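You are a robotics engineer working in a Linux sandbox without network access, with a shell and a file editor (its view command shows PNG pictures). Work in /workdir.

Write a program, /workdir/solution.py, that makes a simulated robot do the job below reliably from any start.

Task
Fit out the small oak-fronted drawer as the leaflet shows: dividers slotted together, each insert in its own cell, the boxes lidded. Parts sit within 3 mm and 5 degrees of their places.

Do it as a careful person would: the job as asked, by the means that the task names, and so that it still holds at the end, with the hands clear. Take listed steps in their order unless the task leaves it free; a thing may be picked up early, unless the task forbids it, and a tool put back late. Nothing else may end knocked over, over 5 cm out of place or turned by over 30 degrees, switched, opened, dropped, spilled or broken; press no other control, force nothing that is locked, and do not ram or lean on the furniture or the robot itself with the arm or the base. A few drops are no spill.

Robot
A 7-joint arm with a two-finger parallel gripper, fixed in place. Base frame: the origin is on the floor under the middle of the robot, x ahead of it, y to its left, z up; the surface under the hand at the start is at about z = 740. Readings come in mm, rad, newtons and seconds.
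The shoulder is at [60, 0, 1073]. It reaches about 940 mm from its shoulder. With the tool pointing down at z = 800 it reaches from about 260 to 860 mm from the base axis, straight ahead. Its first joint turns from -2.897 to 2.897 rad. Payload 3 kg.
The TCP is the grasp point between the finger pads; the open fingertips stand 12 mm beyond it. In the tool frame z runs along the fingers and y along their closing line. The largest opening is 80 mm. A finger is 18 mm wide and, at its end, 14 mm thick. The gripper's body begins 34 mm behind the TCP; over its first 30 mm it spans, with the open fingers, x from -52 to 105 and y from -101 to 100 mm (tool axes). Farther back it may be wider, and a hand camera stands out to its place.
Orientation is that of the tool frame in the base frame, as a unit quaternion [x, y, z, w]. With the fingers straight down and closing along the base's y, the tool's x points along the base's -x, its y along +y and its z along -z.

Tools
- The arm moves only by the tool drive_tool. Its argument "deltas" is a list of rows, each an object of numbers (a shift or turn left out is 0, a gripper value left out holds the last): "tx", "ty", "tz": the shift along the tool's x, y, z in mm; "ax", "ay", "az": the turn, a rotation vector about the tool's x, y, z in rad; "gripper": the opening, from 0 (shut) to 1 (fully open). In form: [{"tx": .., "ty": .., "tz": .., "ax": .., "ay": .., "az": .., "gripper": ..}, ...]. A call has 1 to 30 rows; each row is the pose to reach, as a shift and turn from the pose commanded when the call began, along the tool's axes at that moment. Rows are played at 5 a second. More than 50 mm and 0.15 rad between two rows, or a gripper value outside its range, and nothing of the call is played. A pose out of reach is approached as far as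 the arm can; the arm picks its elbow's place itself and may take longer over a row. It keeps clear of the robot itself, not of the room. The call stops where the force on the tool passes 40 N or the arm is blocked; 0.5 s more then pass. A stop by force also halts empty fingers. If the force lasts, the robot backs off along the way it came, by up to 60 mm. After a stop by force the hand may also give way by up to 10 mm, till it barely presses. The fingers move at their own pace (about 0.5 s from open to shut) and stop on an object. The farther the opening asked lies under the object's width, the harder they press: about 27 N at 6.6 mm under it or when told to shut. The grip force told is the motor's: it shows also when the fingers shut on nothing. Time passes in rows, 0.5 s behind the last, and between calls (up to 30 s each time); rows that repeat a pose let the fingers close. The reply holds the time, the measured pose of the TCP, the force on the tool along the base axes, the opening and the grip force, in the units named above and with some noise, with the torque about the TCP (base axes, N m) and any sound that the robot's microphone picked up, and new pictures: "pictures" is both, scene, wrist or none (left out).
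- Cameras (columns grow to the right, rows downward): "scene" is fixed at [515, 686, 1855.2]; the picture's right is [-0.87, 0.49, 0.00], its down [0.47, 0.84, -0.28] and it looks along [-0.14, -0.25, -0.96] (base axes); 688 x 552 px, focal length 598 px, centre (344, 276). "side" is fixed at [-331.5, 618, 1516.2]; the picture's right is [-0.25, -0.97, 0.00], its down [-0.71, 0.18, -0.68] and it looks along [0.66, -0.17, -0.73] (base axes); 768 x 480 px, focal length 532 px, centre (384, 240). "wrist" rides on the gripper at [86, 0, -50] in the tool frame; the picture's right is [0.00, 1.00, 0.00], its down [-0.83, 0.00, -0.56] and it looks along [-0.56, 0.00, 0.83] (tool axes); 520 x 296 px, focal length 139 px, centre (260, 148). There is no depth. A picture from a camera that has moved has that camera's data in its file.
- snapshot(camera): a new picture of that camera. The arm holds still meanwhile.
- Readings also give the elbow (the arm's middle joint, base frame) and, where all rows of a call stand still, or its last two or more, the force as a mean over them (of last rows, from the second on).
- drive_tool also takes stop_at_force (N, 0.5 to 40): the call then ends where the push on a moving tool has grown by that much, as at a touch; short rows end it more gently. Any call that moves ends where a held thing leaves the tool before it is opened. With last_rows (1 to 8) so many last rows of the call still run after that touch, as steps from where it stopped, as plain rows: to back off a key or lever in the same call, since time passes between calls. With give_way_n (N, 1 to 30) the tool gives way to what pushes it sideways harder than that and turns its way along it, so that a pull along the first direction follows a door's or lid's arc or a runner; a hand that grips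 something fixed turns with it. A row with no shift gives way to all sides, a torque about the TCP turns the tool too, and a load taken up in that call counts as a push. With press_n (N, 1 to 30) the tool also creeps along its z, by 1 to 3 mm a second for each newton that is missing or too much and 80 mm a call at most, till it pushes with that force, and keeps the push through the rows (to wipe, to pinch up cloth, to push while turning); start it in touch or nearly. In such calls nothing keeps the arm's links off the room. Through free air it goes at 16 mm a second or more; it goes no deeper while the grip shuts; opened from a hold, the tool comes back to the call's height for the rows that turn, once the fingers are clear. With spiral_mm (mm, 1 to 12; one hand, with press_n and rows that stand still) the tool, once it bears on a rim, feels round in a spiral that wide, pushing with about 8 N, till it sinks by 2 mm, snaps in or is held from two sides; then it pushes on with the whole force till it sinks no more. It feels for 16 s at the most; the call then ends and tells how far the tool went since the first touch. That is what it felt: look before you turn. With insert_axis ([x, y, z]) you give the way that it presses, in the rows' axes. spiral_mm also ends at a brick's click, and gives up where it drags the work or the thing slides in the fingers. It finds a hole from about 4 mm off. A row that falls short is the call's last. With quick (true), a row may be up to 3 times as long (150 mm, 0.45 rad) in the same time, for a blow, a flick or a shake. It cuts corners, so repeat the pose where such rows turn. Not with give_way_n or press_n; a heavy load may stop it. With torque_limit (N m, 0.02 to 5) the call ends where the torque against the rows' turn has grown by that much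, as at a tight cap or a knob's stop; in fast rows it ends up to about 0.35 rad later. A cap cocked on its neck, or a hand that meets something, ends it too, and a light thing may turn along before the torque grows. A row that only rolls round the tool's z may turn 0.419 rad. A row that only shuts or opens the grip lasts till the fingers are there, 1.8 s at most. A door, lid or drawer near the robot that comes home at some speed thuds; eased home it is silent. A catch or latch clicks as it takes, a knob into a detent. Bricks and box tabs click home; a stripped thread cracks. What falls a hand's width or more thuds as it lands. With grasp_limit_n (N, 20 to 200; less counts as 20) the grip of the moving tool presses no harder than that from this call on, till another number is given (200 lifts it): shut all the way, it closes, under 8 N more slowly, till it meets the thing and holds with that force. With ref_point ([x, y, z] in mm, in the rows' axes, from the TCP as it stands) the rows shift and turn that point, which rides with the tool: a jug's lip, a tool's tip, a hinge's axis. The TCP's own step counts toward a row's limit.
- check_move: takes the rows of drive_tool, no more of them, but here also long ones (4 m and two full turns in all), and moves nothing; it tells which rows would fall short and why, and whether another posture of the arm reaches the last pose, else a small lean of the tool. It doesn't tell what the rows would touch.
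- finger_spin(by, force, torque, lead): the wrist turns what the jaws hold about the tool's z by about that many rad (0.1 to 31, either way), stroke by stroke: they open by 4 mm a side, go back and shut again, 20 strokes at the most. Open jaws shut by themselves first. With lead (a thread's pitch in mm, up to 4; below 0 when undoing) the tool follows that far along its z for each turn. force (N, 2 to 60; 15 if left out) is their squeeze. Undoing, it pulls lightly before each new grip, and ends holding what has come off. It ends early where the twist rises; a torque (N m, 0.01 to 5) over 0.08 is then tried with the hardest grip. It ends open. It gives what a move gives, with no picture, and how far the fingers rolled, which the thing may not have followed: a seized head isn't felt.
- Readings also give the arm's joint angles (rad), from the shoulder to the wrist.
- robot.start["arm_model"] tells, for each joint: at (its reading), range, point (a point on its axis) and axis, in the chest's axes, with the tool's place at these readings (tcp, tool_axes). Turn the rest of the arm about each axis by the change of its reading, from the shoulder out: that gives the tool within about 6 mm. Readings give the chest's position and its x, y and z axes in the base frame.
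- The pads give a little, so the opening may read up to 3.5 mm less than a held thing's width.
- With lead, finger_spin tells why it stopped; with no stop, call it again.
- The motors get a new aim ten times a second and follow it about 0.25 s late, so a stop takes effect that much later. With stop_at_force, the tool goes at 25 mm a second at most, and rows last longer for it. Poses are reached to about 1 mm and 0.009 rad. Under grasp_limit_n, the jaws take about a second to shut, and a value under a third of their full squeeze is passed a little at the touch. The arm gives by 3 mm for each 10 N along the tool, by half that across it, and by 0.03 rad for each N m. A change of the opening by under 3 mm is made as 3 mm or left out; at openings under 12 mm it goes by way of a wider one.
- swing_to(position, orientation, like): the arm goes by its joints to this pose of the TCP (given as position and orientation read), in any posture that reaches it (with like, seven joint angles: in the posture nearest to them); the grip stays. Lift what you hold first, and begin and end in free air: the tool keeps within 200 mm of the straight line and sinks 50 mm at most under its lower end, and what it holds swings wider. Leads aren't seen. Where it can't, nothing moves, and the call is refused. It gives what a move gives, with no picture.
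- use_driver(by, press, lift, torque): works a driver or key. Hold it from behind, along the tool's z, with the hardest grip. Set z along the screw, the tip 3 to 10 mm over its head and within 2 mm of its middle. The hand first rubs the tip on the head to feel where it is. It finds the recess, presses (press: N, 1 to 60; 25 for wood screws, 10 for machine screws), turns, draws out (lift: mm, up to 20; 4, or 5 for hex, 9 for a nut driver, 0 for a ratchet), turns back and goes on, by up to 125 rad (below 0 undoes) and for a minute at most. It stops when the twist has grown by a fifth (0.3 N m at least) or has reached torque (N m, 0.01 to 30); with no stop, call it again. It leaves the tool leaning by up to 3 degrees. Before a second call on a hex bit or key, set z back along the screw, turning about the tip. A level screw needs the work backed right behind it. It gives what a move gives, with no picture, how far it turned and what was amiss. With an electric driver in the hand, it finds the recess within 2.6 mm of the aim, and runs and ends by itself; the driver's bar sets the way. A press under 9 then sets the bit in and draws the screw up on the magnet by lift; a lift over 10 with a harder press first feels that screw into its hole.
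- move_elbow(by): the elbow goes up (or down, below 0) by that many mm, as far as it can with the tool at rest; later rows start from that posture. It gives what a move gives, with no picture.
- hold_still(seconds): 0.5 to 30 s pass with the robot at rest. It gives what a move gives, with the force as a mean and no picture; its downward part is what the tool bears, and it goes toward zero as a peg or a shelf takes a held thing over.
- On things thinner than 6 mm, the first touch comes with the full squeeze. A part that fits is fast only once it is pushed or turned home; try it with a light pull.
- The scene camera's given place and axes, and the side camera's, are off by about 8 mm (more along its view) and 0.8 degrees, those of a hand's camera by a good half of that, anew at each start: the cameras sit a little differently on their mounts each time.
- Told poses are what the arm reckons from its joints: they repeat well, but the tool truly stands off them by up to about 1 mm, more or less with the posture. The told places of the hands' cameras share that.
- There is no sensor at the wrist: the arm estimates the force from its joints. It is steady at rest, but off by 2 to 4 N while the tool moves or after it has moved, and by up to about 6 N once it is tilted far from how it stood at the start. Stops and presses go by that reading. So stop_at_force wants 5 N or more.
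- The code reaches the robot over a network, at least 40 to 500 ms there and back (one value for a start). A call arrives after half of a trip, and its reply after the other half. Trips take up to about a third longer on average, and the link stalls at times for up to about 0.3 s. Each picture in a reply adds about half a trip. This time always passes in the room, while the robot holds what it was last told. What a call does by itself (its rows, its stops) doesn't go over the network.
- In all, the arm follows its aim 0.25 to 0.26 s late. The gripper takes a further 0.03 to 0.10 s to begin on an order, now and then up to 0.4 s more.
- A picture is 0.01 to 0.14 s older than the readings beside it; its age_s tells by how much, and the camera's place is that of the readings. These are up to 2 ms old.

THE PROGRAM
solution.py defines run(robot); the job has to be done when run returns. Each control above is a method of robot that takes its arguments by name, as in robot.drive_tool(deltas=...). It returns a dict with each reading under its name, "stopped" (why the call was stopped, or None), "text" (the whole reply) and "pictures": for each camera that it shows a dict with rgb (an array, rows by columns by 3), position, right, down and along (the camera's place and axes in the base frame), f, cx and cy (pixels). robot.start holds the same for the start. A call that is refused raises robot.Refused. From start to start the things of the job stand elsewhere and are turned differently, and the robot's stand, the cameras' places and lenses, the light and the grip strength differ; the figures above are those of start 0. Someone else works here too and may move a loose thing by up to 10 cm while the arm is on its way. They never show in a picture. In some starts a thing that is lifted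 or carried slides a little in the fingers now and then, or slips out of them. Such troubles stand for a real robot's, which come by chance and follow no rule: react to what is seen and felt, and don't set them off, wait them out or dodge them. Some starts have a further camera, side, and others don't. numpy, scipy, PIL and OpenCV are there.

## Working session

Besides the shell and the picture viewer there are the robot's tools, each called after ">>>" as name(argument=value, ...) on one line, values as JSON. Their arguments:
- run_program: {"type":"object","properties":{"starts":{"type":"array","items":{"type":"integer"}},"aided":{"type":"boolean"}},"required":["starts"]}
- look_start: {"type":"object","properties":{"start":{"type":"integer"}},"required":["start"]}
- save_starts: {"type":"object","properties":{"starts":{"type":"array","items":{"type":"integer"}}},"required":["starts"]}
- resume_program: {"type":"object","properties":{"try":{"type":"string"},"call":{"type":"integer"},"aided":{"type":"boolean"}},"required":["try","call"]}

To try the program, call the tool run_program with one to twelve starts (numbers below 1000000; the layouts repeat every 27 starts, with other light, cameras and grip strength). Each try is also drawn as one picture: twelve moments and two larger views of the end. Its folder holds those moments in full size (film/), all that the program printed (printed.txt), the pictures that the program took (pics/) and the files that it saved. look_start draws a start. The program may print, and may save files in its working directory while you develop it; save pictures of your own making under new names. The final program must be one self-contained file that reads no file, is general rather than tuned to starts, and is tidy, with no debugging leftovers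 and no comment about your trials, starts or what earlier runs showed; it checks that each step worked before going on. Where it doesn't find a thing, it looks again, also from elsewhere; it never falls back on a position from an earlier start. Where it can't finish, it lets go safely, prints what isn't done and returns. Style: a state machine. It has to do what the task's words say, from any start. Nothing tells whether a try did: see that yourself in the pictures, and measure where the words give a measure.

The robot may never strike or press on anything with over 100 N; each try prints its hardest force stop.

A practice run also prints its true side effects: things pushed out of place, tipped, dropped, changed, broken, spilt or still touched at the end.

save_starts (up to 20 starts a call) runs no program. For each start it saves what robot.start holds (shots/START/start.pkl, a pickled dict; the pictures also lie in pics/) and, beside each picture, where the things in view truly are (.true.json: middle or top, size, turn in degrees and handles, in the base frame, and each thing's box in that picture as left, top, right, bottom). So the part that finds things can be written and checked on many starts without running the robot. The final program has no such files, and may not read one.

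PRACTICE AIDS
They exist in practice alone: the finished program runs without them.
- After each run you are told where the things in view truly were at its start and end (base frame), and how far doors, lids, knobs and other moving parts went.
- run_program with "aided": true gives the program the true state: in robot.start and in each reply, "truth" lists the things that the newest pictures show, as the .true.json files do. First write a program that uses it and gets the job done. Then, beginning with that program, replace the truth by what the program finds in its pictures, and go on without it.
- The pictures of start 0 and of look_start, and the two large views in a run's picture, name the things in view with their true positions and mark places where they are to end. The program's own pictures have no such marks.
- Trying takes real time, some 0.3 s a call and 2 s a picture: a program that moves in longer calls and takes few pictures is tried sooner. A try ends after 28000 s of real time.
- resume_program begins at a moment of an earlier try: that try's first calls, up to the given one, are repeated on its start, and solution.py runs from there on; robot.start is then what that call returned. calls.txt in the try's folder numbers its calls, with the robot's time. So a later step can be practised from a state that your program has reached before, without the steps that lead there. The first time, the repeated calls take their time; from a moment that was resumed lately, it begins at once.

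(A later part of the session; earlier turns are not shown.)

View /workdir/v/a.png

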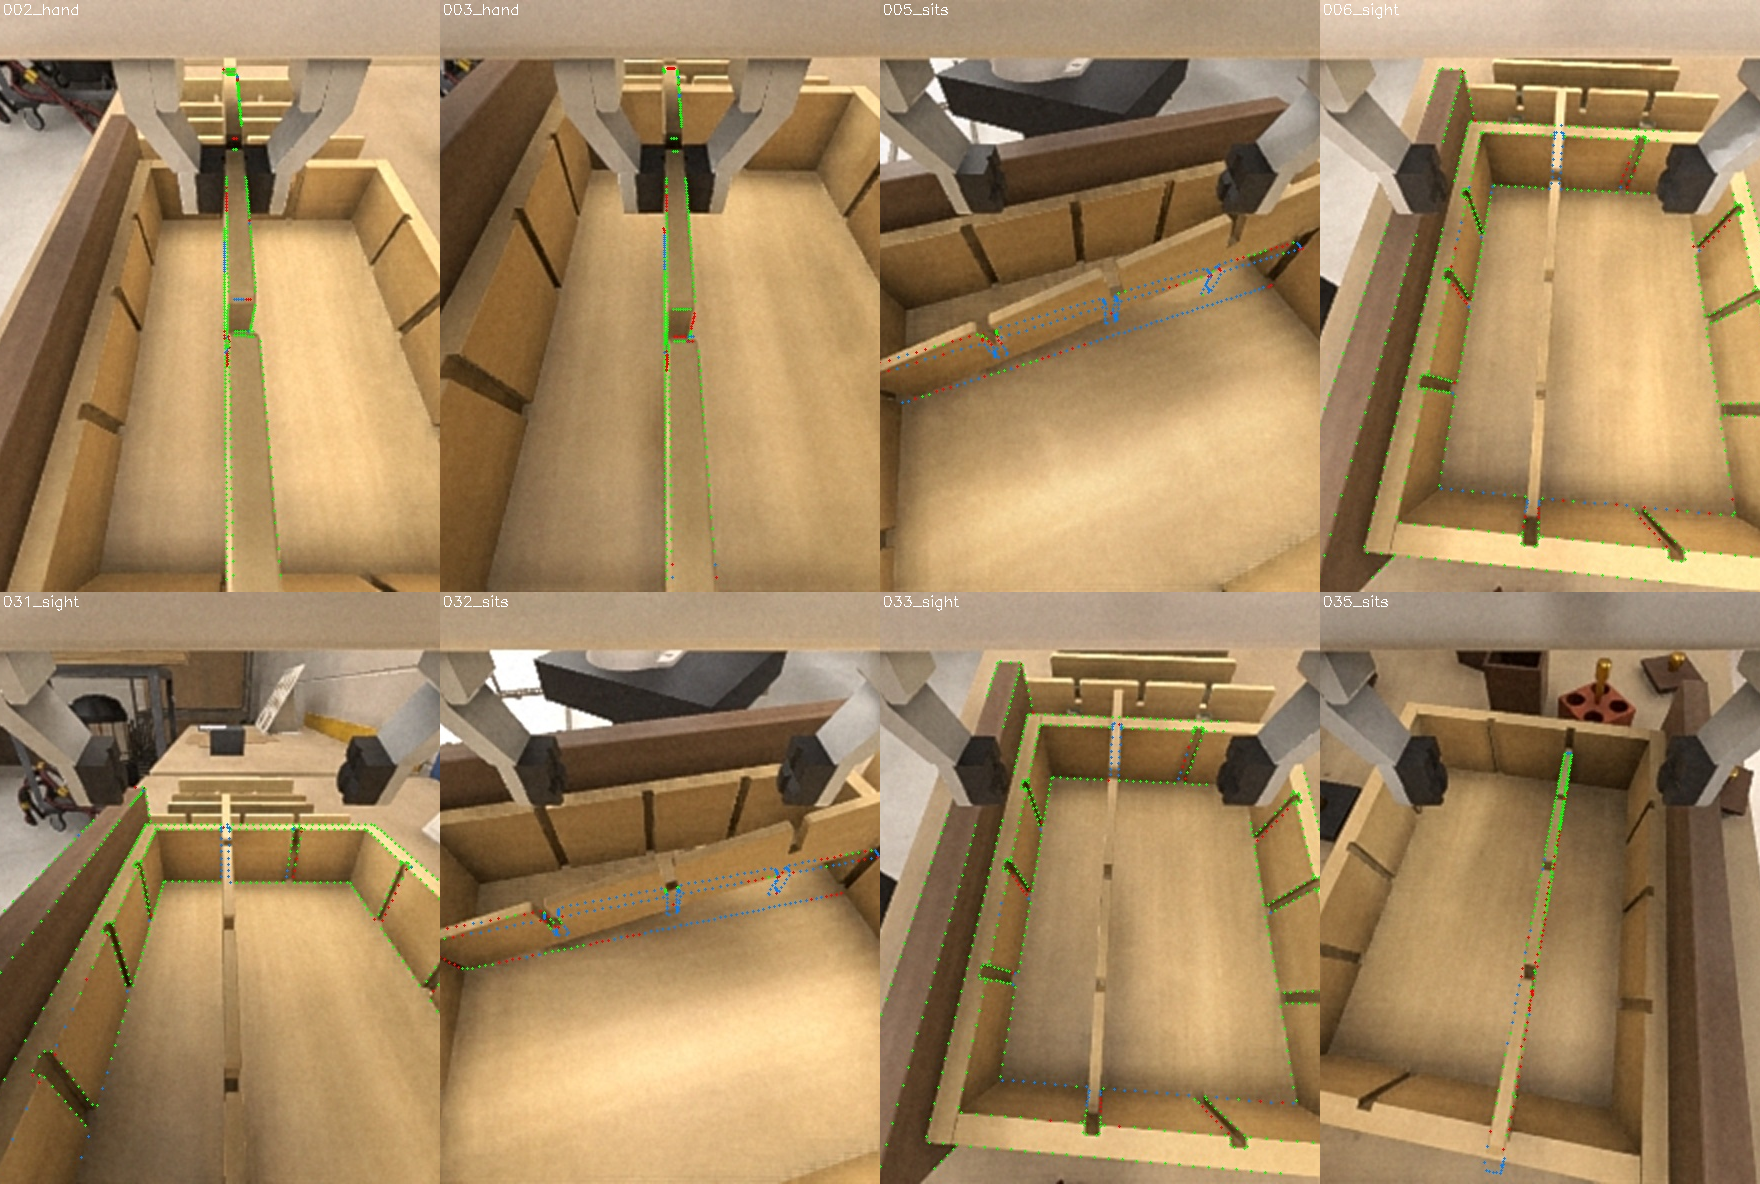

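```bash
cd /workdir && wc -l src/*.py && cat src/10_geometry.py src/20_shapes.py
```

```text
   91 src/10_geometry.py
  238 src/20_shapes.py
  176 src/30_vision.py
  305 src/40_find.py
  112 src/50_arm.py
  234 src/60_plan.py
  624 src/70_job.py
 1780 total
import copy
import itertools
from typing import NamedTuple

import cv2
import numpy as np
from numpy.linalg import inv as inverse
from scipy.spatial.transform import Rotation

TABLE = 740.0
from devlog import dbg, show, dump, MRAD  #DEV


# ----------------------------------------------------------------- geometry

def frame(position=(0, 0, 0), rotation=None):
    pose = np.eye(4)
    pose[:3, 3] = position
    if rotation is not None:
        pose[:3, :3] = rotation
    return pose


def shift(x=0.0, y=0.0, z=0.0):
    return frame((x, y, z))


def turn(axis, degrees):
    return frame(rotation=Rotation.from_euler(axis, degrees, degrees=True).as_matrix())


def flat(x, y, z, yaw):
    return shift(x, y, z) @ turn("z", yaw)


def place(pose, points):
    return np.asarray(points, float) @ pose[:3, :3].T + pose[:3, 3]


def from_step(step):
    """Pose of a shift (mm) and a rotation vector (rad)."""
    return frame(step[:3], Rotation.from_rotvec(step[3:]).as_matrix())


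def to_step(pose):
    return np.r_[pose[:3, 3], Rotation.from_matrix(pose[:3, :3]).as_rotvec()]


def heading(vector):
    return float(np.degrees(np.arctan2(vector[1], vector[0])))


def lean(pose):
    """Angle between a pose's z axis and the vertical, in degrees."""
    return float(np.degrees(np.arccos(np.clip(pose[2, 2], -1, 1))))


def gap_to(a, b):
    return float(np.linalg.norm(a[:3, 3] - b[:3, 3]))


def best(results):
    """Of tuples that begin with a score, the one with the highest."""
    return max(results, key=lambda result: result[0])


def corners(boxes):
    """The corners of boxes (rows x0, x1, y0, y1, z0, z1)."""
    return np.array([point for box in boxes for point in itertools.product(*box.reshape(3, 2))])


def grown(boxes, margin):
    return boxes + np.multiply.outer(margin, (-1, 1) * 3)


def box_distance(points, boxes):
    """Signed distance of each point to the nearest box."""
    out = np.maximum(boxes[:, 0::2] - points[:, None], points[:, None] - boxes[:, 1::2])
    return (np.linalg.norm(np.maximum(out, 0), axis=2) + np.minimum(out.max(2), 0)).min(1)


def hidden(eye, points, boxes):
    """Which points are hidden from the eye by any of the boxes."""
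    ray = eye - points
    ray = np.where(np.abs(ray) < 1e-9, 1e-9, ray)[:, None]
    a = (boxes[:, 0::2] + 0.15 - points[:, None]) / ray
    b = (boxes[:, 1::2] - 0.15 - points[:, None]) / ray
    enter, leave = np.minimum(a, b).max(2), np.maximum(a, b).min(2)
    return ((leave > np.maximum(enter, 0)) & (enter < 1)).any(1)


# ------------------------------------------------------------------- shapes

WALL_TOP, FLOOR, PITCH = 66.0, 8.0, 66.0
HALF_WIDTH, HALF_DEPTH, WALL, GROOVE = 129.0, 96.0, 11.7, 3.65
OAK_TOP, OAK_MIDDLE = 95.0, -117.0
DIVIDER_HEIGHT, SHORT_END, RACK = 40.0, 98.5, 6.0


class Shape:
    """A rigid thing, its origin in the middle of its foot: edges and colours to see, boxes to avoid.

    Its outline is searched for at the given level, and repeats after a turn by `period` degrees.
    """

    def __init__(self, kind, level, period, spacing=3.0):
        self.kind, self.level, self.period, self.spacing = kind, level, period, spacing
        self.spots = {}  # colour: points, each with the way that has to be up for it to count, if any
        self.edges = np.zeros((0, 10))  # point, tangent, direction of the brighter side, length
        self.boxes = np.zeros((0, 6))
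        self.hull = np.zeros((0, 3))  # points on the surface

    def line(self, a, b, bright=(0, 0, 0), least=2):
        a, b = np.array(a, float), np.array(b, float)
        length = np.linalg.norm(b - a)
        tangent, trim = (b - a) / length, min(2.0, length / 5)
        points = np.linspace(a + trim * tangent, b - trim * tangent, max(least, int(length / self.spacing)))
        rest = np.tile(np.r_[tangent, bright, length / len(points)], (len(points), 1))
        self.edges = np.vstack([self.edges, np.c_[points, rest]])

    def circle(self, centre, radius, bright=0, spacing=None):
        spacing = spacing or self.spacing
        angle = np.linspace(0, 2 * np.pi, int(2 * np.pi * radius / spacing), endpoint=False)
        out = np.c_[np.cos(angle), np.sin(angle), 0 * angle]
        along = np.c_[-out[:, 1], out[:, 0], out[:, 2]]
        self.edges = np.vstack([self.edges, np.c_[centre + radius * out, along, bright * out, 0 * angle + spacing]])

    def square(self, half, z, bright=0):
        for s in (-1, 1):
            self.line((-half, s * half, z), (half, s * half, z), (0, s * bright, 0))
            self.line((s * half, -half, z), (s * half, half, z), (s * bright, 0, 0))

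    def cuboid(self, half, low, high):
        self.square(half, low)
        self.square(half, high)
        for x, y in itertools.product((-half, half), repeat=2):
            self.line((x, y, low), (x, y, high))
        self.solid((-half, half), (-half, half), (low, high))

    def paint(self, colour, xs, ys, zs, up=(0, 0, 0)):
        points = np.array([point + up for point in itertools.product(xs, ys, zs)], float)
        self.spots[colour] = np.vstack([self.spots.get(colour, points[:0]), points])

    def solid(self, xs, ys, zs):
        box = np.r_[sorted(xs), sorted(ys), sorted(zs)]
        self.boxes = np.vstack([self.boxes, box])
        ticks = [np.linspace(a, b, 2 + int((b - a) / 10)) for a, b in box.reshape(3, 2)]
        grid = np.stack(np.meshgrid(*ticks), -1).reshape(-1, 3)
        self.hull = np.vstack([self.hull, grid[box_distance(grid, box[None]) > -0.01]])

    def only(self, edges):
        """The shape with a choice of its edges."""
        shape = copy.copy(self)
        shape.edges = self.edges[edges]
        return shape

    @property
    def middle(self):
        return (self.hull.min(0) + self.hull.max(0)) / 2

    @property
    def twists(self):
        """The turns that leave it looking the same."""
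        return np.arange(0, 360, self.period or 30)


def drawer_shape():
    """x runs to the right and y to the back, as seen from the oak front."""
    shape = Shape("drawer", WALL_TOP, 360, spacing=6.0)
    a, b, top = HALF_WIDTH, HALF_DEPTH, WALL_TOP
    for axes, reach, span, grooves in (([0, 1, 2], b, a, (-PITCH, 0, PITCH)),
                                       ([1, 0, 2], a, b, (-PITCH / 2, PITCH / 2))):
        def at(*point, axes=axes):
            return [point[k] for k in axes]

        cuts = np.r_[-span, np.add.outer(grooves, (-GROOVE, GROOVE)).ravel(), span].reshape(-1, 2)
        for s in (-1, 1):
            face = s * reach
            for start, end in cuts:
                shape.line(at(start, face, top), at(end, face, top), at(0, s, 0))
                shape.line(at(start, face, FLOOR), at(end, face, FLOOR))
                shape.solid(*at((start, end), (face, face + 4 * s), (0, top)))
            for groove in grooves:
                shape.line(at(groove - GROOVE, face + 4 * s, top), at(groove + GROOVE, face + 4 * s, top), at(0, s, 0))
                for k in (-1, 1):
                    lip = at(groove + GROOVE * k, face, top)
                    shape.line(at(groove + GROOVE * k, face, FLOOR + 5), lip, at(k, 0, 0))
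                    shape.line(at(groove + GROOVE * k, face + 4 * s, top), lip, at(k, 0, 0))
            outer = face + WALL * s
            shape.line(at(-span - WALL, outer, top), at(span + WALL, outer, top))
            shape.solid(*at((-span - WALL, span + WALL), (face + 4 * s, outer), (0, top)))
    back, front, half, high = OAK_MIDDLE + 9, OAK_MIDDLE - 9, 157.0, OAK_TOP
    for y in (back, front):
        shape.line((-half, y, high), (half, y, high))
    for x in (-half, half):
        shape.line((x, back, high), (x, front, high))
        for y in (back, front):
            shape.line((x, y, 10), (x, y, high))
    shape.solid((-half, half), (front, back), (0, high))
    return shape


def divider_shape(kind, spacing=4.0):
    """A thin board along x, with chamfered corners and notches through half its height."""
    shape = Shape(kind, DIVIDER_HEIGHT, 180, spacing)
    top, chamfer = DIVIDER_HEIGHT, 3.0
    if kind == "long divider":
        half, notches, notched, plain, root = 132.5, (-PITCH, 0, PITCH), top, 0, 19.5
    else:
        half, notches, notched, plain, root = 99.5, (-PITCH / 2, PITCH / 2), 0, top, 20.5
    tip, side = half - 1, 2.88  # where its eased edges are seen
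    cuts = np.add.outer(notches, (-GROOVE, GROOVE)).ravel()
    outline = [(chamfer - tip, notched)]
    for start, end in cuts.reshape(-1, 2):
        outline += [(start, notched), (start, root), (end, root), (end, notched)]
    rise = np.sign(plain - notched) * chamfer
    end = [(tip - chamfer, notched), (tip, notched + rise), (tip, plain - rise), (tip - chamfer, plain)]
    outline += end + [(-x, z) for x, z in end[::-1]]
    for (x0, z0), (x1, z1) in zip(outline, outline[1:]):
        shape.line((x0, -side, z0), (x0, side, z0), least=4 if abs(x0) == tip - chamfer else 8)
        for y in (-side, side):
            shape.line((x0, y, z0), (x1, y, z1))
    for start, end in np.r_[chamfer - half, cuts, half - chamfer].reshape(-1, 2):
        shape.solid((start, end), (-3, 3), (notched, root))
    shape.solid((chamfer - half, half - chamfer), (-3, 3), (plain, root))
    for s in (-1, 1):
        shape.solid((s * (half - 2 * chamfer), s * half), (-3, 3), (chamfer, top - chamfer))
        shape.paint("pine", np.linspace(8 - half, half - 8, 8), [0], [top / 2 * (1 + s)], (0, 0, s))
        shape.paint("pine", np.linspace(8 - half, half - 8, 8), [3 * s], [top / 2], (0, s, 0))
    return shape


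def box_shape():
    shape = Shape("box", 56.0, 90)
    shape.cuboid(29, 0, 56)
    shape.square(25.5, 56, bright=1)
    shape.hull = shape.hull[np.abs(shape.hull[:, :2]).max(1) > 25]
    shape.paint("hollow", (-18, 0, 18), (-18, 0, 18), [56])
    shape.paint("walnut", (-29, 29), (-18, 0, 18), (15, 45))
    shape.paint("walnut", (-18, 0, 18), (-29, 29), (15, 45))
    return shape


def lid_shape():
    shape = Shape("lid", 11.6, 90)
    shape.cuboid(29, 6, 11.6)
    shape.solid((-24.5, 24.5), (-24.5, 24.5), (0, 6))
    shape.solid((-7, 7), (-7, 7), (12, 27.5))
    shape.circle((0, 0, 27.5), 7.5, spacing=1.5)
    shape.paint("walnut", (-22, -12, 12, 22), (-22, -12, 12, 22), [11.6])
    shape.paint("brass", (-3, 3), (-3, 3), [28])
    return shape


def block_shape():
    shape = Shape("block", 30.0, 90)
    shape.cuboid(29, 0, 30)
    for x, y in itertools.product((-16, 16), repeat=2):
        shape.circle((x, y, 30), 10.5, bright=1)
    shape.solid((-7, 7), (-7, 7), (30, 68))
    shape.paint("cherry", (-24, -12, 12, 24), (-24, -12, 12, 24), [30])
    return shape


def stand_shape():
    shape = Shape("stand", 13.5, 90)
    shape.cuboid(29, 0, 13.5)
    shape.solid((-9, 9), (-9, 9), (13.5, 72))
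    shape.paint("black", (-23, -13, 13, 23), (-23, -13, 13, 23), [13.5])
    shape.paint("brass", (-3, 3), (-3, 3), [72])
    return shape


def cup_shape():
    shape = Shape("cup", 86.0, 0, spacing=2.0)
    shape.circle((0, 0, 86), 27.8, bright=1)
    for angle in np.radians((15, 35, 55, 75)):
        x, y = 29 * np.cos(angle), 29 * np.sin(angle)
        shape.solid((-x, x), (-y, y), (0, 86))
    shape.paint("steel", (-15, 0, 15), (-15, 0, 15), [86])
    return shape


def leaflet_shape():
    """A board that leans back from its lower edge, on a plate."""
    shape = Shape("leaflet", 4.0, 360, spacing=6.0)
    half, length, board = 209.0, 300.0, shift(z=4) @ turn("x", -30)
    rim = place(board, [(-half, 0, length), (-half, 0, 0), (half, 0, 0), (half, 0, length)])
    for a, b, inward in zip(rim, rim[1:], ((1, 0, 0), (0, 0.5, 0.87), (-1, 0, 0))):
        shape.line(a, b, inward)
    for x, z in itertools.product(np.linspace(8 - half, half - 8, 9), (8, 100, 200)):
        shape.paint("paper", *place(board, (x, 0, z))[:, None])
    for low in np.arange(0, length, 30):
        (_, _, z0), (_, y, z1) = place(board, [(0, 0, low), (0, 0, low + 30)])
        shape.solid((-half, half), (y, rim[0, 1] + 4), (z0, z1))
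    grid = itertools.product(np.linspace(-half, half, 36), [0], np.linspace(0, length, 31))
    shape.hull = place(board, list(grid))
    return shape


def hand_boxes(gap):
    """The gripper, its camera and the wrist in the tool frame, for an opening."""
    half = gap / 2
    fingers = [[-w, w, *sorted((s * (half + near), s * (half + far))), low, high]
               for s in (-1, 1)
               for w, near, far, low, high in ((9, 0, 14, -8, 12), (10, 2, 21, -22, -8), (11, 4, 27, -34, -22))]
    return np.array(fingers + [[-19, 19, -102, 102, -50, -34], [-27, 27, -104, 104, -110, -50],
                               [-53, -19, -18, 18, -90, -46], [76, 114, -22, 22, -88, -49],
                               [19, 114, -22, 22, -112, -70], [-55, 55, -95, 55, -290, -110]], float)


DRAWER, LEAFLET = drawer_shape(), leaflet_shape()
SHAPES = {shape.kind: shape for shape in (divider_shape("long divider"), divider_shape("short divider"), box_shape(),
                                          lid_shape(), block_shape(), stand_shape(), cup_shape())}


class Body:
    """A shape and where it is believed to be."""

    def __init__(self, shape, pose):
        self.shape, self.pose = shape, pose
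        self.kind, self.score = shape.kind, 0.0

    @property
    def fallen(self):
        """Whether it does not stand upright on the table or in the dividers' rack."""
        return lean(self.pose) > 2.5 or self.pose[2, 3] > TABLE + RACK + 2
```

```bash
cd /workdir && cat src/30_vision.py src/40_find.py
```

```text
# ------------------------------------------------------------------- vision

def spread(across, up, tip, yaw):
    """Standard deviations of a pose: shifts in mm, turns in degrees."""
    return np.r_[across, across, up, np.radians([tip, tip, yaw])]


ON_TABLE = spread(20, 0, 0, 20)
MOUNT_SLACK = spread(4, 7, 0.6, 0.6)  # of a camera as told
CAMERA_SLACK = spread(0.7, 0.7, 0.15, 0.15)  # of the wrist camera once its mount is known


class View:
    """One picture, with the pose of its camera and, for the wrist camera, of the hand."""

    def __init__(self, picture, mount=None):
        self.rgb = picture["rgb"]
        self.image = cv2.GaussianBlur((self.rgb.astype(np.float32) / 255) ** 2.2, (0, 0), 0.6)
        self.logs = np.log(cv2.GaussianBlur(self.rgb.astype(np.float32), (0, 0), 0.5) + 8)
        self.table_colour = None
        axes = Rotation.from_matrix(np.c_[picture["right"], picture["down"], picture["along"]])
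        self.told = frame(picture["position"], axes.as_matrix())
        self.pose, self.slack = (self.told, MOUNT_SLACK) if mount is None else (self.told @ mount, CAMERA_SLACK)
        self.focal = picture["f"]
        self.centre = np.array([picture["cx"], picture["cy"]]) - 0.5
        self.hand_in_camera = np.eye(4)
        self.riders = []  # what moves with the hand and blocks the view: poses in the tool frame, and boxes

    @property
    def hand(self):
        return self.pose @ self.hand_in_camera

    def from_hand(self):
        """The same view in the tool frame."""
        view = copy.copy(self)
        view.pose = inverse(self.hand_in_camera)
        return view

    def project(self, points):
        """Pixels and depths of points of the base frame."""
        local = place(inverse(self.pose), points)
        depth = np.maximum(local[..., 2], 1e-3)
        return self.centre + self.focal * local[..., :2] / depth[..., None], depth

    def sees(self, points, bodies=()):
        pixels, depth = self.project(points)
        size = np.array(self.rgb.shape[1::-1])
        seen = (depth > 25) & (pixels > 4).all(1) & (pixels < size - 5).all(1)
        screens = [(body.pose, body.shape.boxes) for body in bodies]
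        screens += [(self.hand @ pose, boxes) for pose, boxes in self.riders]
        for pose, boxes in screens:
            back = inverse(pose)
            seen[seen] = ~hidden(place(back, self.pose[:3, 3]), place(back, points[seen]), boxes)
        return seen

    def sample(self, pixels, image=None):
        pixels = np.clip(pixels, -9, 9999).astype(np.float32)
        return cv2.remap(self.image if image is None else image, pixels[..., 0], pixels[..., 1],
                         cv2.INTER_LINEAR if image is not None else cv2.INTER_CUBIC,
                         borderMode=cv2.BORDER_REPLICATE)


def strength(contrast):
    """How far a step in colour counts as an edge, from 0 to 1."""
    return np.clip((contrast - 0.015) / 0.07, 0, 1) ** 2


class Edges:
    """The edges of a body that a view should show, and where the picture has them."""

    def __init__(self, view, body, scene):
        self.view, self.body = view, body
        edges = body.shape.edges
        edges = edges[view.sees(place(body.pose, edges[:, :3]), [body] + [b for b in scene if b is not body])]
        pixels, along = self.pixels(edges[:, :3]), self.pixels(edges[:, :3] + edges[:, 3:6])
        length = np.linalg.norm(along - pixels, axis=1)
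        keep = length > 0.12
        edges, pixels, along = edges[keep], pixels[keep], ((along - pixels) / (length[:, None] + 1e-9))[keep]
        self.points, self.along = edges[:, :3], along
        self.normal = np.c_[-along[:, 1], along[:, 0]]
        self.polarity = np.sign(((self.pixels(edges[:, :3] + edges[:, 6:9]) - pixels) * self.normal).sum(1))
        self.density = np.minimum(length[keep] * edges[:, 9] / 3, 1)
        self.found, self.contrast = pixels, np.zeros(len(pixels))

    def pixels(self, points):
        return self.view.project(place(self.body.pose, points))[0]

    def profiles(self, reach):
        """Offsets across the edges, and at each the size of the step in colour, its peaks, and their contrast."""
        offsets = np.arange(-reach - 1, reach + 1.01, 0.25)
        across = self.pixels(self.points)[:, None] + offsets[:, None] * self.normal[:, None]
        colour = sum(self.view.sample(across + k * self.along[:, None]) for k in (-1, 0, 1)) / 3
        slope = colour[:, 4:] - colour[:, :-4]
        size = np.sqrt((slope ** 2).mean(2)) * (slope.sum(2) * self.polarity[:, None] >= 0)
        peak = size[:, 1:-1] * ((size[:, 1:-1] >= size[:, 2:]) & (size[:, 1:-1] >= size[:, :-2]))
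        return offsets[3:-3], size, peak, peak / (colour[:, 3:-3].mean(2) + 0.03) / 2.5

    def measure(self, reach):
        """Finds the nearest strong step in colour across each edge, within reach pixels."""
        if not len(self.points):
            return self
        offsets, size, peak, contrast = self.profiles(reach)
        rows, best = np.arange(len(peak)), (peak * np.exp(-0.5 * (offsets / (0.6 * reach)) ** 2)).argmax(1)
        before, here, after = (size[rows, best + k] for k in range(3))
        bend = np.minimum(before - 2 * here + after, -1e-6)
        offset = offsets[best] + 0.25 * np.clip(0.5 * (before - after) / bend, -1, 1)
        self.found, self.contrast = self.pixels(self.points) + offset[:, None] * self.normal, contrast[rows, best]
        return self

    def votes(self, pose, steps, reach=24):
        """For each step of the body along the axes of pose, how many of its edges would then lie on one."""
        if not len(self.points):
            return np.zeros(len(steps))
        offsets, _, _, contrast = self.profiles(reach)
        nearness = 1 / (1 + (np.subtract.outer(offsets, offsets) / 0.9) ** 2) ** 2
        worth = (strength(contrast)[:, :, None] * nearness).max(1)
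        index = np.clip((self.slopes(pose) @ steps.T - offsets[0]) * 4 + 0.5, 0, len(offsets) - 1).astype(int)
        return np.take_along_axis(worth, index, 1).sum(0)

    def misses(self):
        return ((self.found - self.pixels(self.points)) * self.normal).sum(1)

    def weights(self, scale):
        return self.density * strength(self.contrast) / (1 + (self.misses() / scale) ** 2) ** 2

    def slopes(self, pose):
        """How far the edges move in the picture for a small step of the body along the axes of pose."""
        world = place(self.body.pose, self.points)
        local = place(inverse(self.view.pose), world)
        pull = np.c_[self.normal, -(self.normal * local[:, :2]).sum(1) / local[:, 2]]
        pull = self.view.focal / local[:, 2:] * pull @ self.view.pose[:3, :3].T @ pose[:3, :3]
        return np.c_[pull, np.cross(place(inverse(pose), world), pull)]


class Freedom:
    """Lets bodies or cameras step in a fit, along their own axes or a pivot's, with a prior spread."""

    def __init__(self, things, sigma, pivot=None):
        self.things, self.sigma = things, np.asarray(sigma, float)
        self.pivot = np.eye(4) if pivot is None else pivot
        self.step = np.zeros(6)

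    def slopes(self, edges):
        if edges.body in self.things:
            return edges.slopes(edges.body.pose @ self.pivot) * self.sigma
        if edges.view in self.things:
            return -edges.slopes(edges.view.pose @ self.pivot) * self.sigma
        return np.zeros((len(edges.points), 6))

    def advance(self, step):
        self.step += step
        for thing in self.things:
            thing.pose = thing.pose @ self.pivot @ from_step(step * self.sigma) @ inverse(self.pivot)


def fit(views, bodies, freedoms, scene=(), reaches=(4, 2.5, 1.5, 1.5)):
    """Moves what is free until the bodies' edges lie on those in the pictures. Returns the edges."""
    scene = list(dict.fromkeys([*bodies, *scene]))
    for reach in reaches:
        seen = [Edges(view, body, scene).measure(reach) for view in views for body in bodies]
        for scale in (0.8 * reach, 0.55 * reach, 0.4 * reach):
            slopes = np.vstack([np.hstack([free.slopes(edges) for free in freedoms]) for edges in seen])
            weights = np.concatenate([edges.weights(scale) for edges in seen]) / 0.6 ** 2
            misses = np.concatenate([edges.misses() for edges in seen])
            steps = np.linalg.solve(slopes.T @ (slopes * weights[:, None]) + np.eye(slopes.shape[1]),
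                                    slopes.T @ (weights * misses) - np.concatenate([f.step for f in freedoms]))
            for free, step in zip(freedoms, steps.reshape(-1, 6)):
                free.advance(step)
    return seen


def support(seen):
    """The share of the expected edges that the pictures bear out."""
    return sum(edges.weights(1.2).sum() for edges in seen) / (sum(edges.density.sum() for edges in seen) + 5)


# ------------------------------------------------------------------ finding

# Ranges of lightness, log(red / green) and log(blue / green), each against the table's.
COLOURS = {
    "walnut": ((-1.4, -0.25), (0.01, 0.22), (-0.2, 0.16)),
    "hollow": ((-4.0, -0.9), (0.0, 0.6), (-0.5, 0.16)),
    "cherry": ((-4.0, 0.1), (0.28, 2.0), (-2.0, 0.2)),
    "black": ((-2.0, -0.4), (-0.25, -0.04), (0.11, 0.35)),
    "steel": ((-4.0, 1.0), (-0.25, -0.03), (0.11, 0.35)),
    "paper": ((-0.3, 1.0), (-0.25, -0.02), (0.06, 0.35)),
    "brass": ((-1.5, 1.0), (-0.2, 0.4), (-2.0, -0.2)),
    "pine": ((-0.15, 1.0), (-0.18, 0.1), (-0.25, 0.08)),
}


def tones(logs):
    return np.stack([logs.mean(-1), logs[..., 0] - logs[..., 1], logs[..., 2] - logs[..., 1]], -1)


def logs_at(view, points):
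    return view.sample(view.project(points)[0][:, None], view.logs)[:, 0]


def table_colour(view, scene):
    """The table's colour in a view, taken from around the drawer (the first body of the scene)."""
    if view.table_colour is None:
        grid = np.stack(np.meshgrid(np.arange(-480, 560, 15), np.arange(-170, 400, 15), [0]), -1).reshape(-1, 3)
        points = place(scene[0].pose, grid)
        points = points[view.sees(points, scene)]
        nearest = np.argsort(np.linalg.norm(points - view.pose[:3, 3], axis=1))[:900]
        found = tones(logs_at(view, points[nearest])) if len(points) else np.zeros((1, 3))
        view.table_colour = np.median(found[found[:, 0] >= np.percentile(found[:, 0], 30)], 0)
    return view.table_colour


def shows(colour, logs, table):
    """How well pixels agree with a colour, from 0 to 1."""
    found = tones(logs) - table
    excess = (found - np.clip(found, *np.transpose(COLOURS[colour]))) / (0.12, 0.03, 0.04)
    return np.exp(-0.5 * (excess ** 2).sum(-1))


def colour_match(body, views, scene):
    """How well the pictures show the body's colours where it is believed to be, from 0 to 1."""
    others = [body] + [other for other in scene if other is not body]
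    shares = []
    for colour, spots in body.shape.spots.items():
        lit = (spots[:, 3:] @ body.pose[2, :3] > 0.6) | ~spots[:, 3:].any(1)
        points, matches = place(body.pose, spots[lit, :3]), []
        for view in views:
            seen = points[view.sees(points, others)]
            if len(seen):
                matches.extend(shows(colour, logs_at(view, seen), table_colour(view, scene)))
        shares.append((np.sum(matches) + 0.25) / (len(matches) + 0.5))
    return float(np.mean(shares)) if shares else 1.0


def edge_map(logs):
    """An image's edges, as complex numbers of twice the direction across them."""
    slope = (cv2.Scharr(logs, -1, 1, 0) + 1j * cv2.Scharr(logs, -1, 0, 1)) / 16
    tensor = (slope ** 2).mean(2)
    return tensor / (np.abs(tensor) + 0.15 ** 2)


def edge_field(views, scene, grid):
    """The pictures' edges laid onto a level grid."""
    total, weights = 0, 0
    for view in views:
        coarse = grid[1::3, 1::3]
        points = coarse.reshape(-1, 3)
        weight = view.sees(points, scene) * (300 / np.linalg.norm(points - view.pose[:3, 3], axis=1)) ** 3
        weight = cv2.resize(weight.reshape(coarse.shape[:2]), grid.shape[1::-1])
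        total = total + weight * edge_map(view.sample(view.project(grid)[0], view.logs))
        weights = weights + weight
    return total / (weights + 0.05 * weights.max() + 1e-9)


def candidates(shape, views, scene, centre, radius, foot, cell, count):
    """The poses at which the shape's outline fits the pictures best, within radius of a centre."""
    outline = shape.edges[(np.abs(shape.edges[:, 2] - shape.level) < 0.1) & (np.abs(shape.edges[:, 5]) < 0.1)]
    size = np.linalg.norm(outline[:, :2], axis=1).max()
    ticks = np.arange(-radius - size, radius + size, cell)
    grid = np.stack(np.meshgrid(centre[0] + ticks, centre[1] + ticks, [foot + shape.level]), -1)[:, :, 0]
    field = edge_field(views, scene, grid)
    planes = [cv2.GaussianBlur(part.astype(np.float32), (0, 0), 0.6) for part in (field.real, field.imag)]
    half = int(size / cell) + 2
    yaws = np.arange(0, shape.period, np.degrees(1.2 * cell / size)) if shape.period else np.zeros(1)
    top, top_yaw = np.full(field.shape, -1.0, np.float32), np.zeros(field.shape)
    for yaw in yaws[yaws < 180]:
        turned = turn("z", yaw)
        column, row = (place(turned, outline[:, :3])[:, :2] / cell + half + 0.5).astype(int).T
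        along = place(turned, outline[:, 3:6]) @ (1, 1j, 0)
        kernel = np.zeros((2 * half + 1,) * 2, complex)
        np.add.at(kernel, (row, column), -along ** 2 * outline[:, 9] / outline[:, 9].sum())
        score = sum(cv2.filter2D(plane, -1, part.astype(np.float32), borderType=cv2.BORDER_CONSTANT)
                    for plane, part in zip(planes, (kernel.real, kernel.imag)))
        top_yaw[score > top] = yaw
        top = np.maximum(top, score)
    peaks = np.argwhere((top >= cv2.dilate(top, np.ones((3, 3)))) & (top > 0.05))
    peaks = peaks[np.argsort(-top[tuple(peaks.T)])[:count]]
    return [flat(*grid[row, column, :2], foot, top_yaw[row, column] + flip)
            for row, column in peaks for flip in ((0, 180) if shape.period > 180 else (0,))]


def likeness(body, views, scene, reach=1.5):
    """How well the pictures bear out the body, by its edges and its colours."""
    seen = [Edges(view, body, scene).measure(reach) for view in views]
    return support(seen) * colour_match(body, views, scene)


def refine(body, views, scene, sigma=ON_TABLE, reaches=(4, 2.5, 1.5), loose=True):
    """Fits a body's pose, letting each camera be off a little. Returns its likeness."""
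    told = [view.pose for view in views]
    slack = [Freedom([view], view.slack) for view in views if loose]
    seen = fit(views, [body], [Freedom([body], sigma)] + slack, scene, reaches)
    score = support(seen) * colour_match(body, views, scene)
    for view, pose in zip(views, told):
        view.pose = pose
    return score


def overlaps(a, b):
    """Whether two bodies would take up the same room, or one would pass for a wall of the drawer."""
    least = 4 if DRAWER in (a.shape, b.shape) else -2
    for one, other in ((a, b), (b, a)):
        for points, limit in ((one.shape.hull[::3], least), (one.shape.boxes.reshape(-1, 3, 2).mean(2), least + 4)):
            if box_distance(place(inverse(other.pose) @ one.pose, points), other.shape.boxes).min() < limit:
                return True
    return False


def find(shape, views, scene, centre, radius, wanted=1, foot=TABLE, cell=3.0, count=60, enough=0.45):
    """Up to `wanted` bodies of a shape that stand near a centre, clear of the scene, the best first."""
    twins = [other for other in scene if other.shape.level == shape.level]
    sideways = (0, -3.5, 3.5) if "divider" in shape.kind else (0,)  # a thin outline may match by one side alone
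    ranked = []
    for pose in candidates(shape, views, scene, centre, radius, foot, cell, count):
        guesses = [Body(shape, pose @ shift(y=y)) for y in sideways]
        if not any(overlaps(guesses[0], other) for other in twins):
            for body in guesses:
                body.score = likeness(body, views, scene, reach=3)
            ranked.append(max(guesses, key=lambda body: body.score))
    ranked.sort(key=lambda body: -body.score)
    for body in ranked[:4 + 4 * wanted]:
        body.score = refine(body, views, scene)
    found = []
    for body in sorted(ranked[:4 + 4 * wanted], key=lambda body: -body.score):
        if body.score > enough and not any(overlaps(body, other) for other in [*scene, *found]):
            found.append(body)
    return found[:wanted]


def find_mount(views, drawer):
    """The worst view's support, the camera's pose on its mount and the drawer's pose, by views from all round."""
    def attempt(ahead):
        mount, body = shift(z=ahead), Body(DRAWER, drawer.pose)
        for view in views:
            view.pose = view.told @ mount
        for reaches, slack in (((12, 8, 6, 4, 3), []), ((4, 2.5, 1.5, 1.5), views)):
            free = Freedom(views, MOUNT_SLACK)
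            seen = fit(views, [body], [free, Freedom([body], ON_TABLE)]
                       + [Freedom([view], CAMERA_SLACK) for view in slack], reaches=reaches)
            mount = mount @ from_step(free.step * free.sigma)
        return min(support([edges]) for edges in seen), mount, body.pose

    return best(map(attempt, (0, -8, 8, -16, 16)))


def best_fit(shape, views, scene, guesses, sigma):
    """The score and the pose of the best fit of a shape from any of the guessed poses."""
    def attempt(guess):
        body = Body(shape, guess)
        edges = support(fit(views, [body], [Freedom([body], sigma, shift(*shape.middle))], scene))
        return (edges + 0.2) * (colour_match(body, views, scene) + 0.2) / 1.44, body.pose

    return best(map(attempt, guesses))


class Traces:
    """What a view shows of things that are not in the scene: their edges, and where a shape's colours are."""

    def __init__(self, view, scene, shape):
        self.view, known = view, np.zeros(view.rgb.shape[:2], np.uint8)
        for body in scene:
            edges = Edges(view, body, scene)
            ends = edges.found[:, None] + 5 * edges.along[:, None] * [[-1], [1]]
            cv2.polylines(known, list(ends.round().astype(np.int32)), False, 1, 3)
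        pixels = np.stack(np.meshgrid(*map(np.arange, known.shape[::-1])), -1).reshape(-1, 2)
        rays = place(view.pose, 200 * np.c_[(pixels - view.centre) / view.focal, np.ones(len(pixels))])
        clear = view.sees(rays).reshape(known.shape)
        self.edges = edge_map(view.logs) * clear * (known == 0)
        colours = [shows(colour, view.logs, table_colour(view, scene)) for colour in shape.spots]
        self.colours = np.where(clear, np.max(colours, 0), 0.5).astype(np.float32)

    def rate(self, edges, spots, poses, blur):
        """For each pose, how much of the edges lies near the view's, and how many spots have the right colour."""
        view, poses = self.view, (inverse(self.view.pose) @ poses).astype(np.float32)
        field = cv2.GaussianBlur(np.dstack([self.edges.real, self.edges.imag]).astype(np.float32), (0, 0), blur)
        field = field.view(np.complex64)[..., 0] * np.float32(np.hypot(1, blur))
        field /= np.maximum(np.abs(field), 1)

        def look_up(image, points):
            x, y, z = (poses[:, :3, :3] @ points.T.astype(np.float32) + poses[:, :3, 3:]).transpose(1, 0, 2)
            rays = (x + 1j * y) / np.maximum(z, 20)
            column = np.clip(rays.real * view.focal + view.centre[0] + 0.5, 0, image.shape[1] - 1).astype(int)
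            row = np.clip(rays.imag * view.focal + view.centre[1] + 0.5, 0, image.shape[0] - 1).astype(int)
            return image[row, column], rays

        across, rays = look_up(field, edges[:, :3])
        x, y, z = (poses[:, :3, :3] @ edges[:, 3:6].T.astype(np.float32)).transpose(1, 0, 2)
        along = (x + 1j * y - rays * z) ** 2
        agreement = -(across * along.conj()).real / (np.abs(along) + 0.05)
        return agreement.mean(1), look_up(self.colours, spots)[0].mean(1)


def tumbled(shape, views, scene, lost, radius):
    """Likely poses of a part that has fallen from a pose, and may lie any way up within about a radius."""
    random, middle = np.random.default_rng(0), shape.middle
    traces = [Traces(view, scene, shape) for view in views]
    edges = shape.edges[random.choice(len(shape.edges), 60, p=shape.edges[:, 9] / shape.edges[:, 9].sum())]
    edges[:, :3] -= middle
    spots = random.permutation(np.vstack(list(shape.spots.values())))[:16, :3] - middle
    hull = corners(shape.boxes) - middle
    size = np.hypot(np.roll(np.abs(hull).max(0), 1), np.roll(np.abs(hull).max(0), 2))

    def scattered(poses, count, shifts, angles):
        poses = np.repeat(poses, count, 0)
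        steps = random.normal(size=(len(poses), 6)) * random.uniform(0, 1.6, (len(poses), 1))
        poses[:, :3, 3] += steps[:, :3] * shifts
        poses[:, :3, :3] = poses[:, :3, :3] @ Rotation.from_euler("xyz", steps[:, 3:] * angles).as_matrix()
        return poses

    def feet(poses):
        return (poses[:, 2, :3] @ hull.T).min(1) + poses[:, 2, 3]

    def rated(poses, blur):
        def part(poses):
            lines, colours = np.mean([trace.rate(edges, spots, poses, blur) for trace in traces], 0)
            return lines * (colours + 0.3) - np.maximum(TABLE - 3 - feet(poses), 0) / 100

        return np.concatenate([part(poses[k:k + 20000]) for k in range(0, len(poses), 20000)])

    start = flat(*place(lost, middle), heading(lost[:3, 0]))
    poses = scattered(start[None], 200000, (radius, radius, 0), np.minimum(1600 / size ** 1.8, 1.5) * (1, 0.8, 1.6))
    poses[:, 2, 3] += TABLE + np.maximum(random.uniform(-30, 90, len(poses)), 0) - feet(poses)
    scores = rated(poses, 4)
    for keep, blur, step in ((500, 4, 7), (300, 3, 5), (200, 2, 4), (150, 1.5, 3), (100, 1, 2), (100, 1, 1)):
        brood = scattered(poses[np.argsort(-scores)[:keep]], 60, step, 1.5 * step / size)
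        marks = rated(brood, blur).reshape(keep, -1)
        poses, scores = brood.reshape(keep, -1, 4, 4)[np.arange(keep), marks.argmax(1)], marks.max(1)
    found = []
    for pose in poses[np.argsort(-scores)]:
        if all(gap_to(pose, other) > 12 for other in found):
            found.append(pose)
    flips = [turn(axis, angle) for axis, angle in zip("xxxyy", (90, 180, 270, 90, 270))]
    found = found[:8] + [pose @ flip for pose in found[:2] for flip in flips]
    return [pose @ shift(*-middle) for pose in found]


# Ways in which a part can move between two fingers: along them, downward, and round their closing line.
SLIDES = np.array(list(itertools.product(np.arange(-5, 5.1, 0.25), [0], np.arange(-9, 2.1, 0.5),
                                         [0], np.arange(-0.1, 0.101, 0.005), [0])))


def grip_pivot(held):
    """The grasp point in a held part's frame, with y along the closing line and z up."""
    tcp = inverse(held)
    return flat(*tcp[:3, 3], heading(tcp[:3, 1]) - 90)


def pose_in_hand(shape, held, views, twirl):
    """A part's pose in the tool frame by views: near `held`, unless it has clearly slid or turned."""
    views, body, pivot = [view.from_hand() for view in views], Body(shape, held), grip_pivot(held)
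    size = np.linalg.norm(SLIDES * (1, 0, 1, 0, 100, 0), axis=1)
    for _ in range(2):
        seen = fit(views, [body], [Freedom([body], (0.2, 0.7, 0.2, 0.005, 0.002, twirl), pivot)])
        votes = sum(edges.votes(body.pose @ pivot, SLIDES) for edges in seen)
        worth = votes / (sum(len(edges.points) for edges in seen) + 1) - 0.02 * np.minimum(size, 1) ** 2 - size / 1000
        body.pose = body.pose @ pivot @ from_step(SLIDES[worth.argmax()]) @ inverse(pivot)
    seen = fit(views, [body], [Freedom([body], (0.3, 0.5, 0.3, 0.004, 0.002, twirl), pivot)], reaches=(2, 1.5))
    dbg("in hand", len(views), worth.max(), to_step(inverse(held @ pivot) @ body.pose @ pivot) * MRAD)  #DEV
    show("hand", views[-1], seen)  #DEV
    return body.pose


def divider_in_hand(kind, held, view, doubt=0.0):
    """A divider's pose in the tool frame as if it were level, and how far it has tipped there (rad).

    Its width under the camera tells the tip. The brink of its end or notch tells a slide of up to `doubt` mm.
    """
    body, view, pivot = Body(divider_shape(kind, spacing=1.3), held), view.from_hand(), grip_pivot(held)
    seen = fit([view], [body], [Freedom([body], (0, 0.4, 0, 0.002, 0.04, 0.004), pivot)], reaches=(3, 2.5, 2, 1.5))
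    step = to_step(inverse(held @ pivot) @ body.pose @ pivot)
    eye = place(inverse(held), view.pose[:3, 3])[0]
    brink = Body(Shape(kind, 0, 0), held @ pivot @ from_step(step * (0, 1, 0, 1, 0, 1)) @ inverse(pivot))
    if kind == "long divider":
        x, z, bright = np.sign(eye) * (PITCH + GROOVE), DIVIDER_HEIGHT, np.sign(eye)
    else:
        x, z, bright = np.sign(eye) * SHORT_END, DIVIDER_HEIGHT - 3 if abs(eye) < SHORT_END else 3, 0
    brink.shape.line((x, -3, z), (x, 3, z), (bright, 0, 0), least=8)
    slides = np.outer(np.linspace(-doubt, doubt, 81), (1, 0, 0, 0, 0, 0))
    worth = Edges(view, brink, []).votes(brink.pose, slides) - np.abs(slides[:, 0]) * 0.3
    dbg("in hand", worth.max(), slides[worth.argmax(), 0], step * MRAD)  #DEV
    show("hand", view, seen + [Edges(view, Body(brink.shape, brink.pose @ from_step(slides[worth.argmax()])), []).measure(1)])  #DEV
    return brink.pose @ from_step(slides[worth.argmax()]), to_step(inverse(held) @ body.pose)[4]
```

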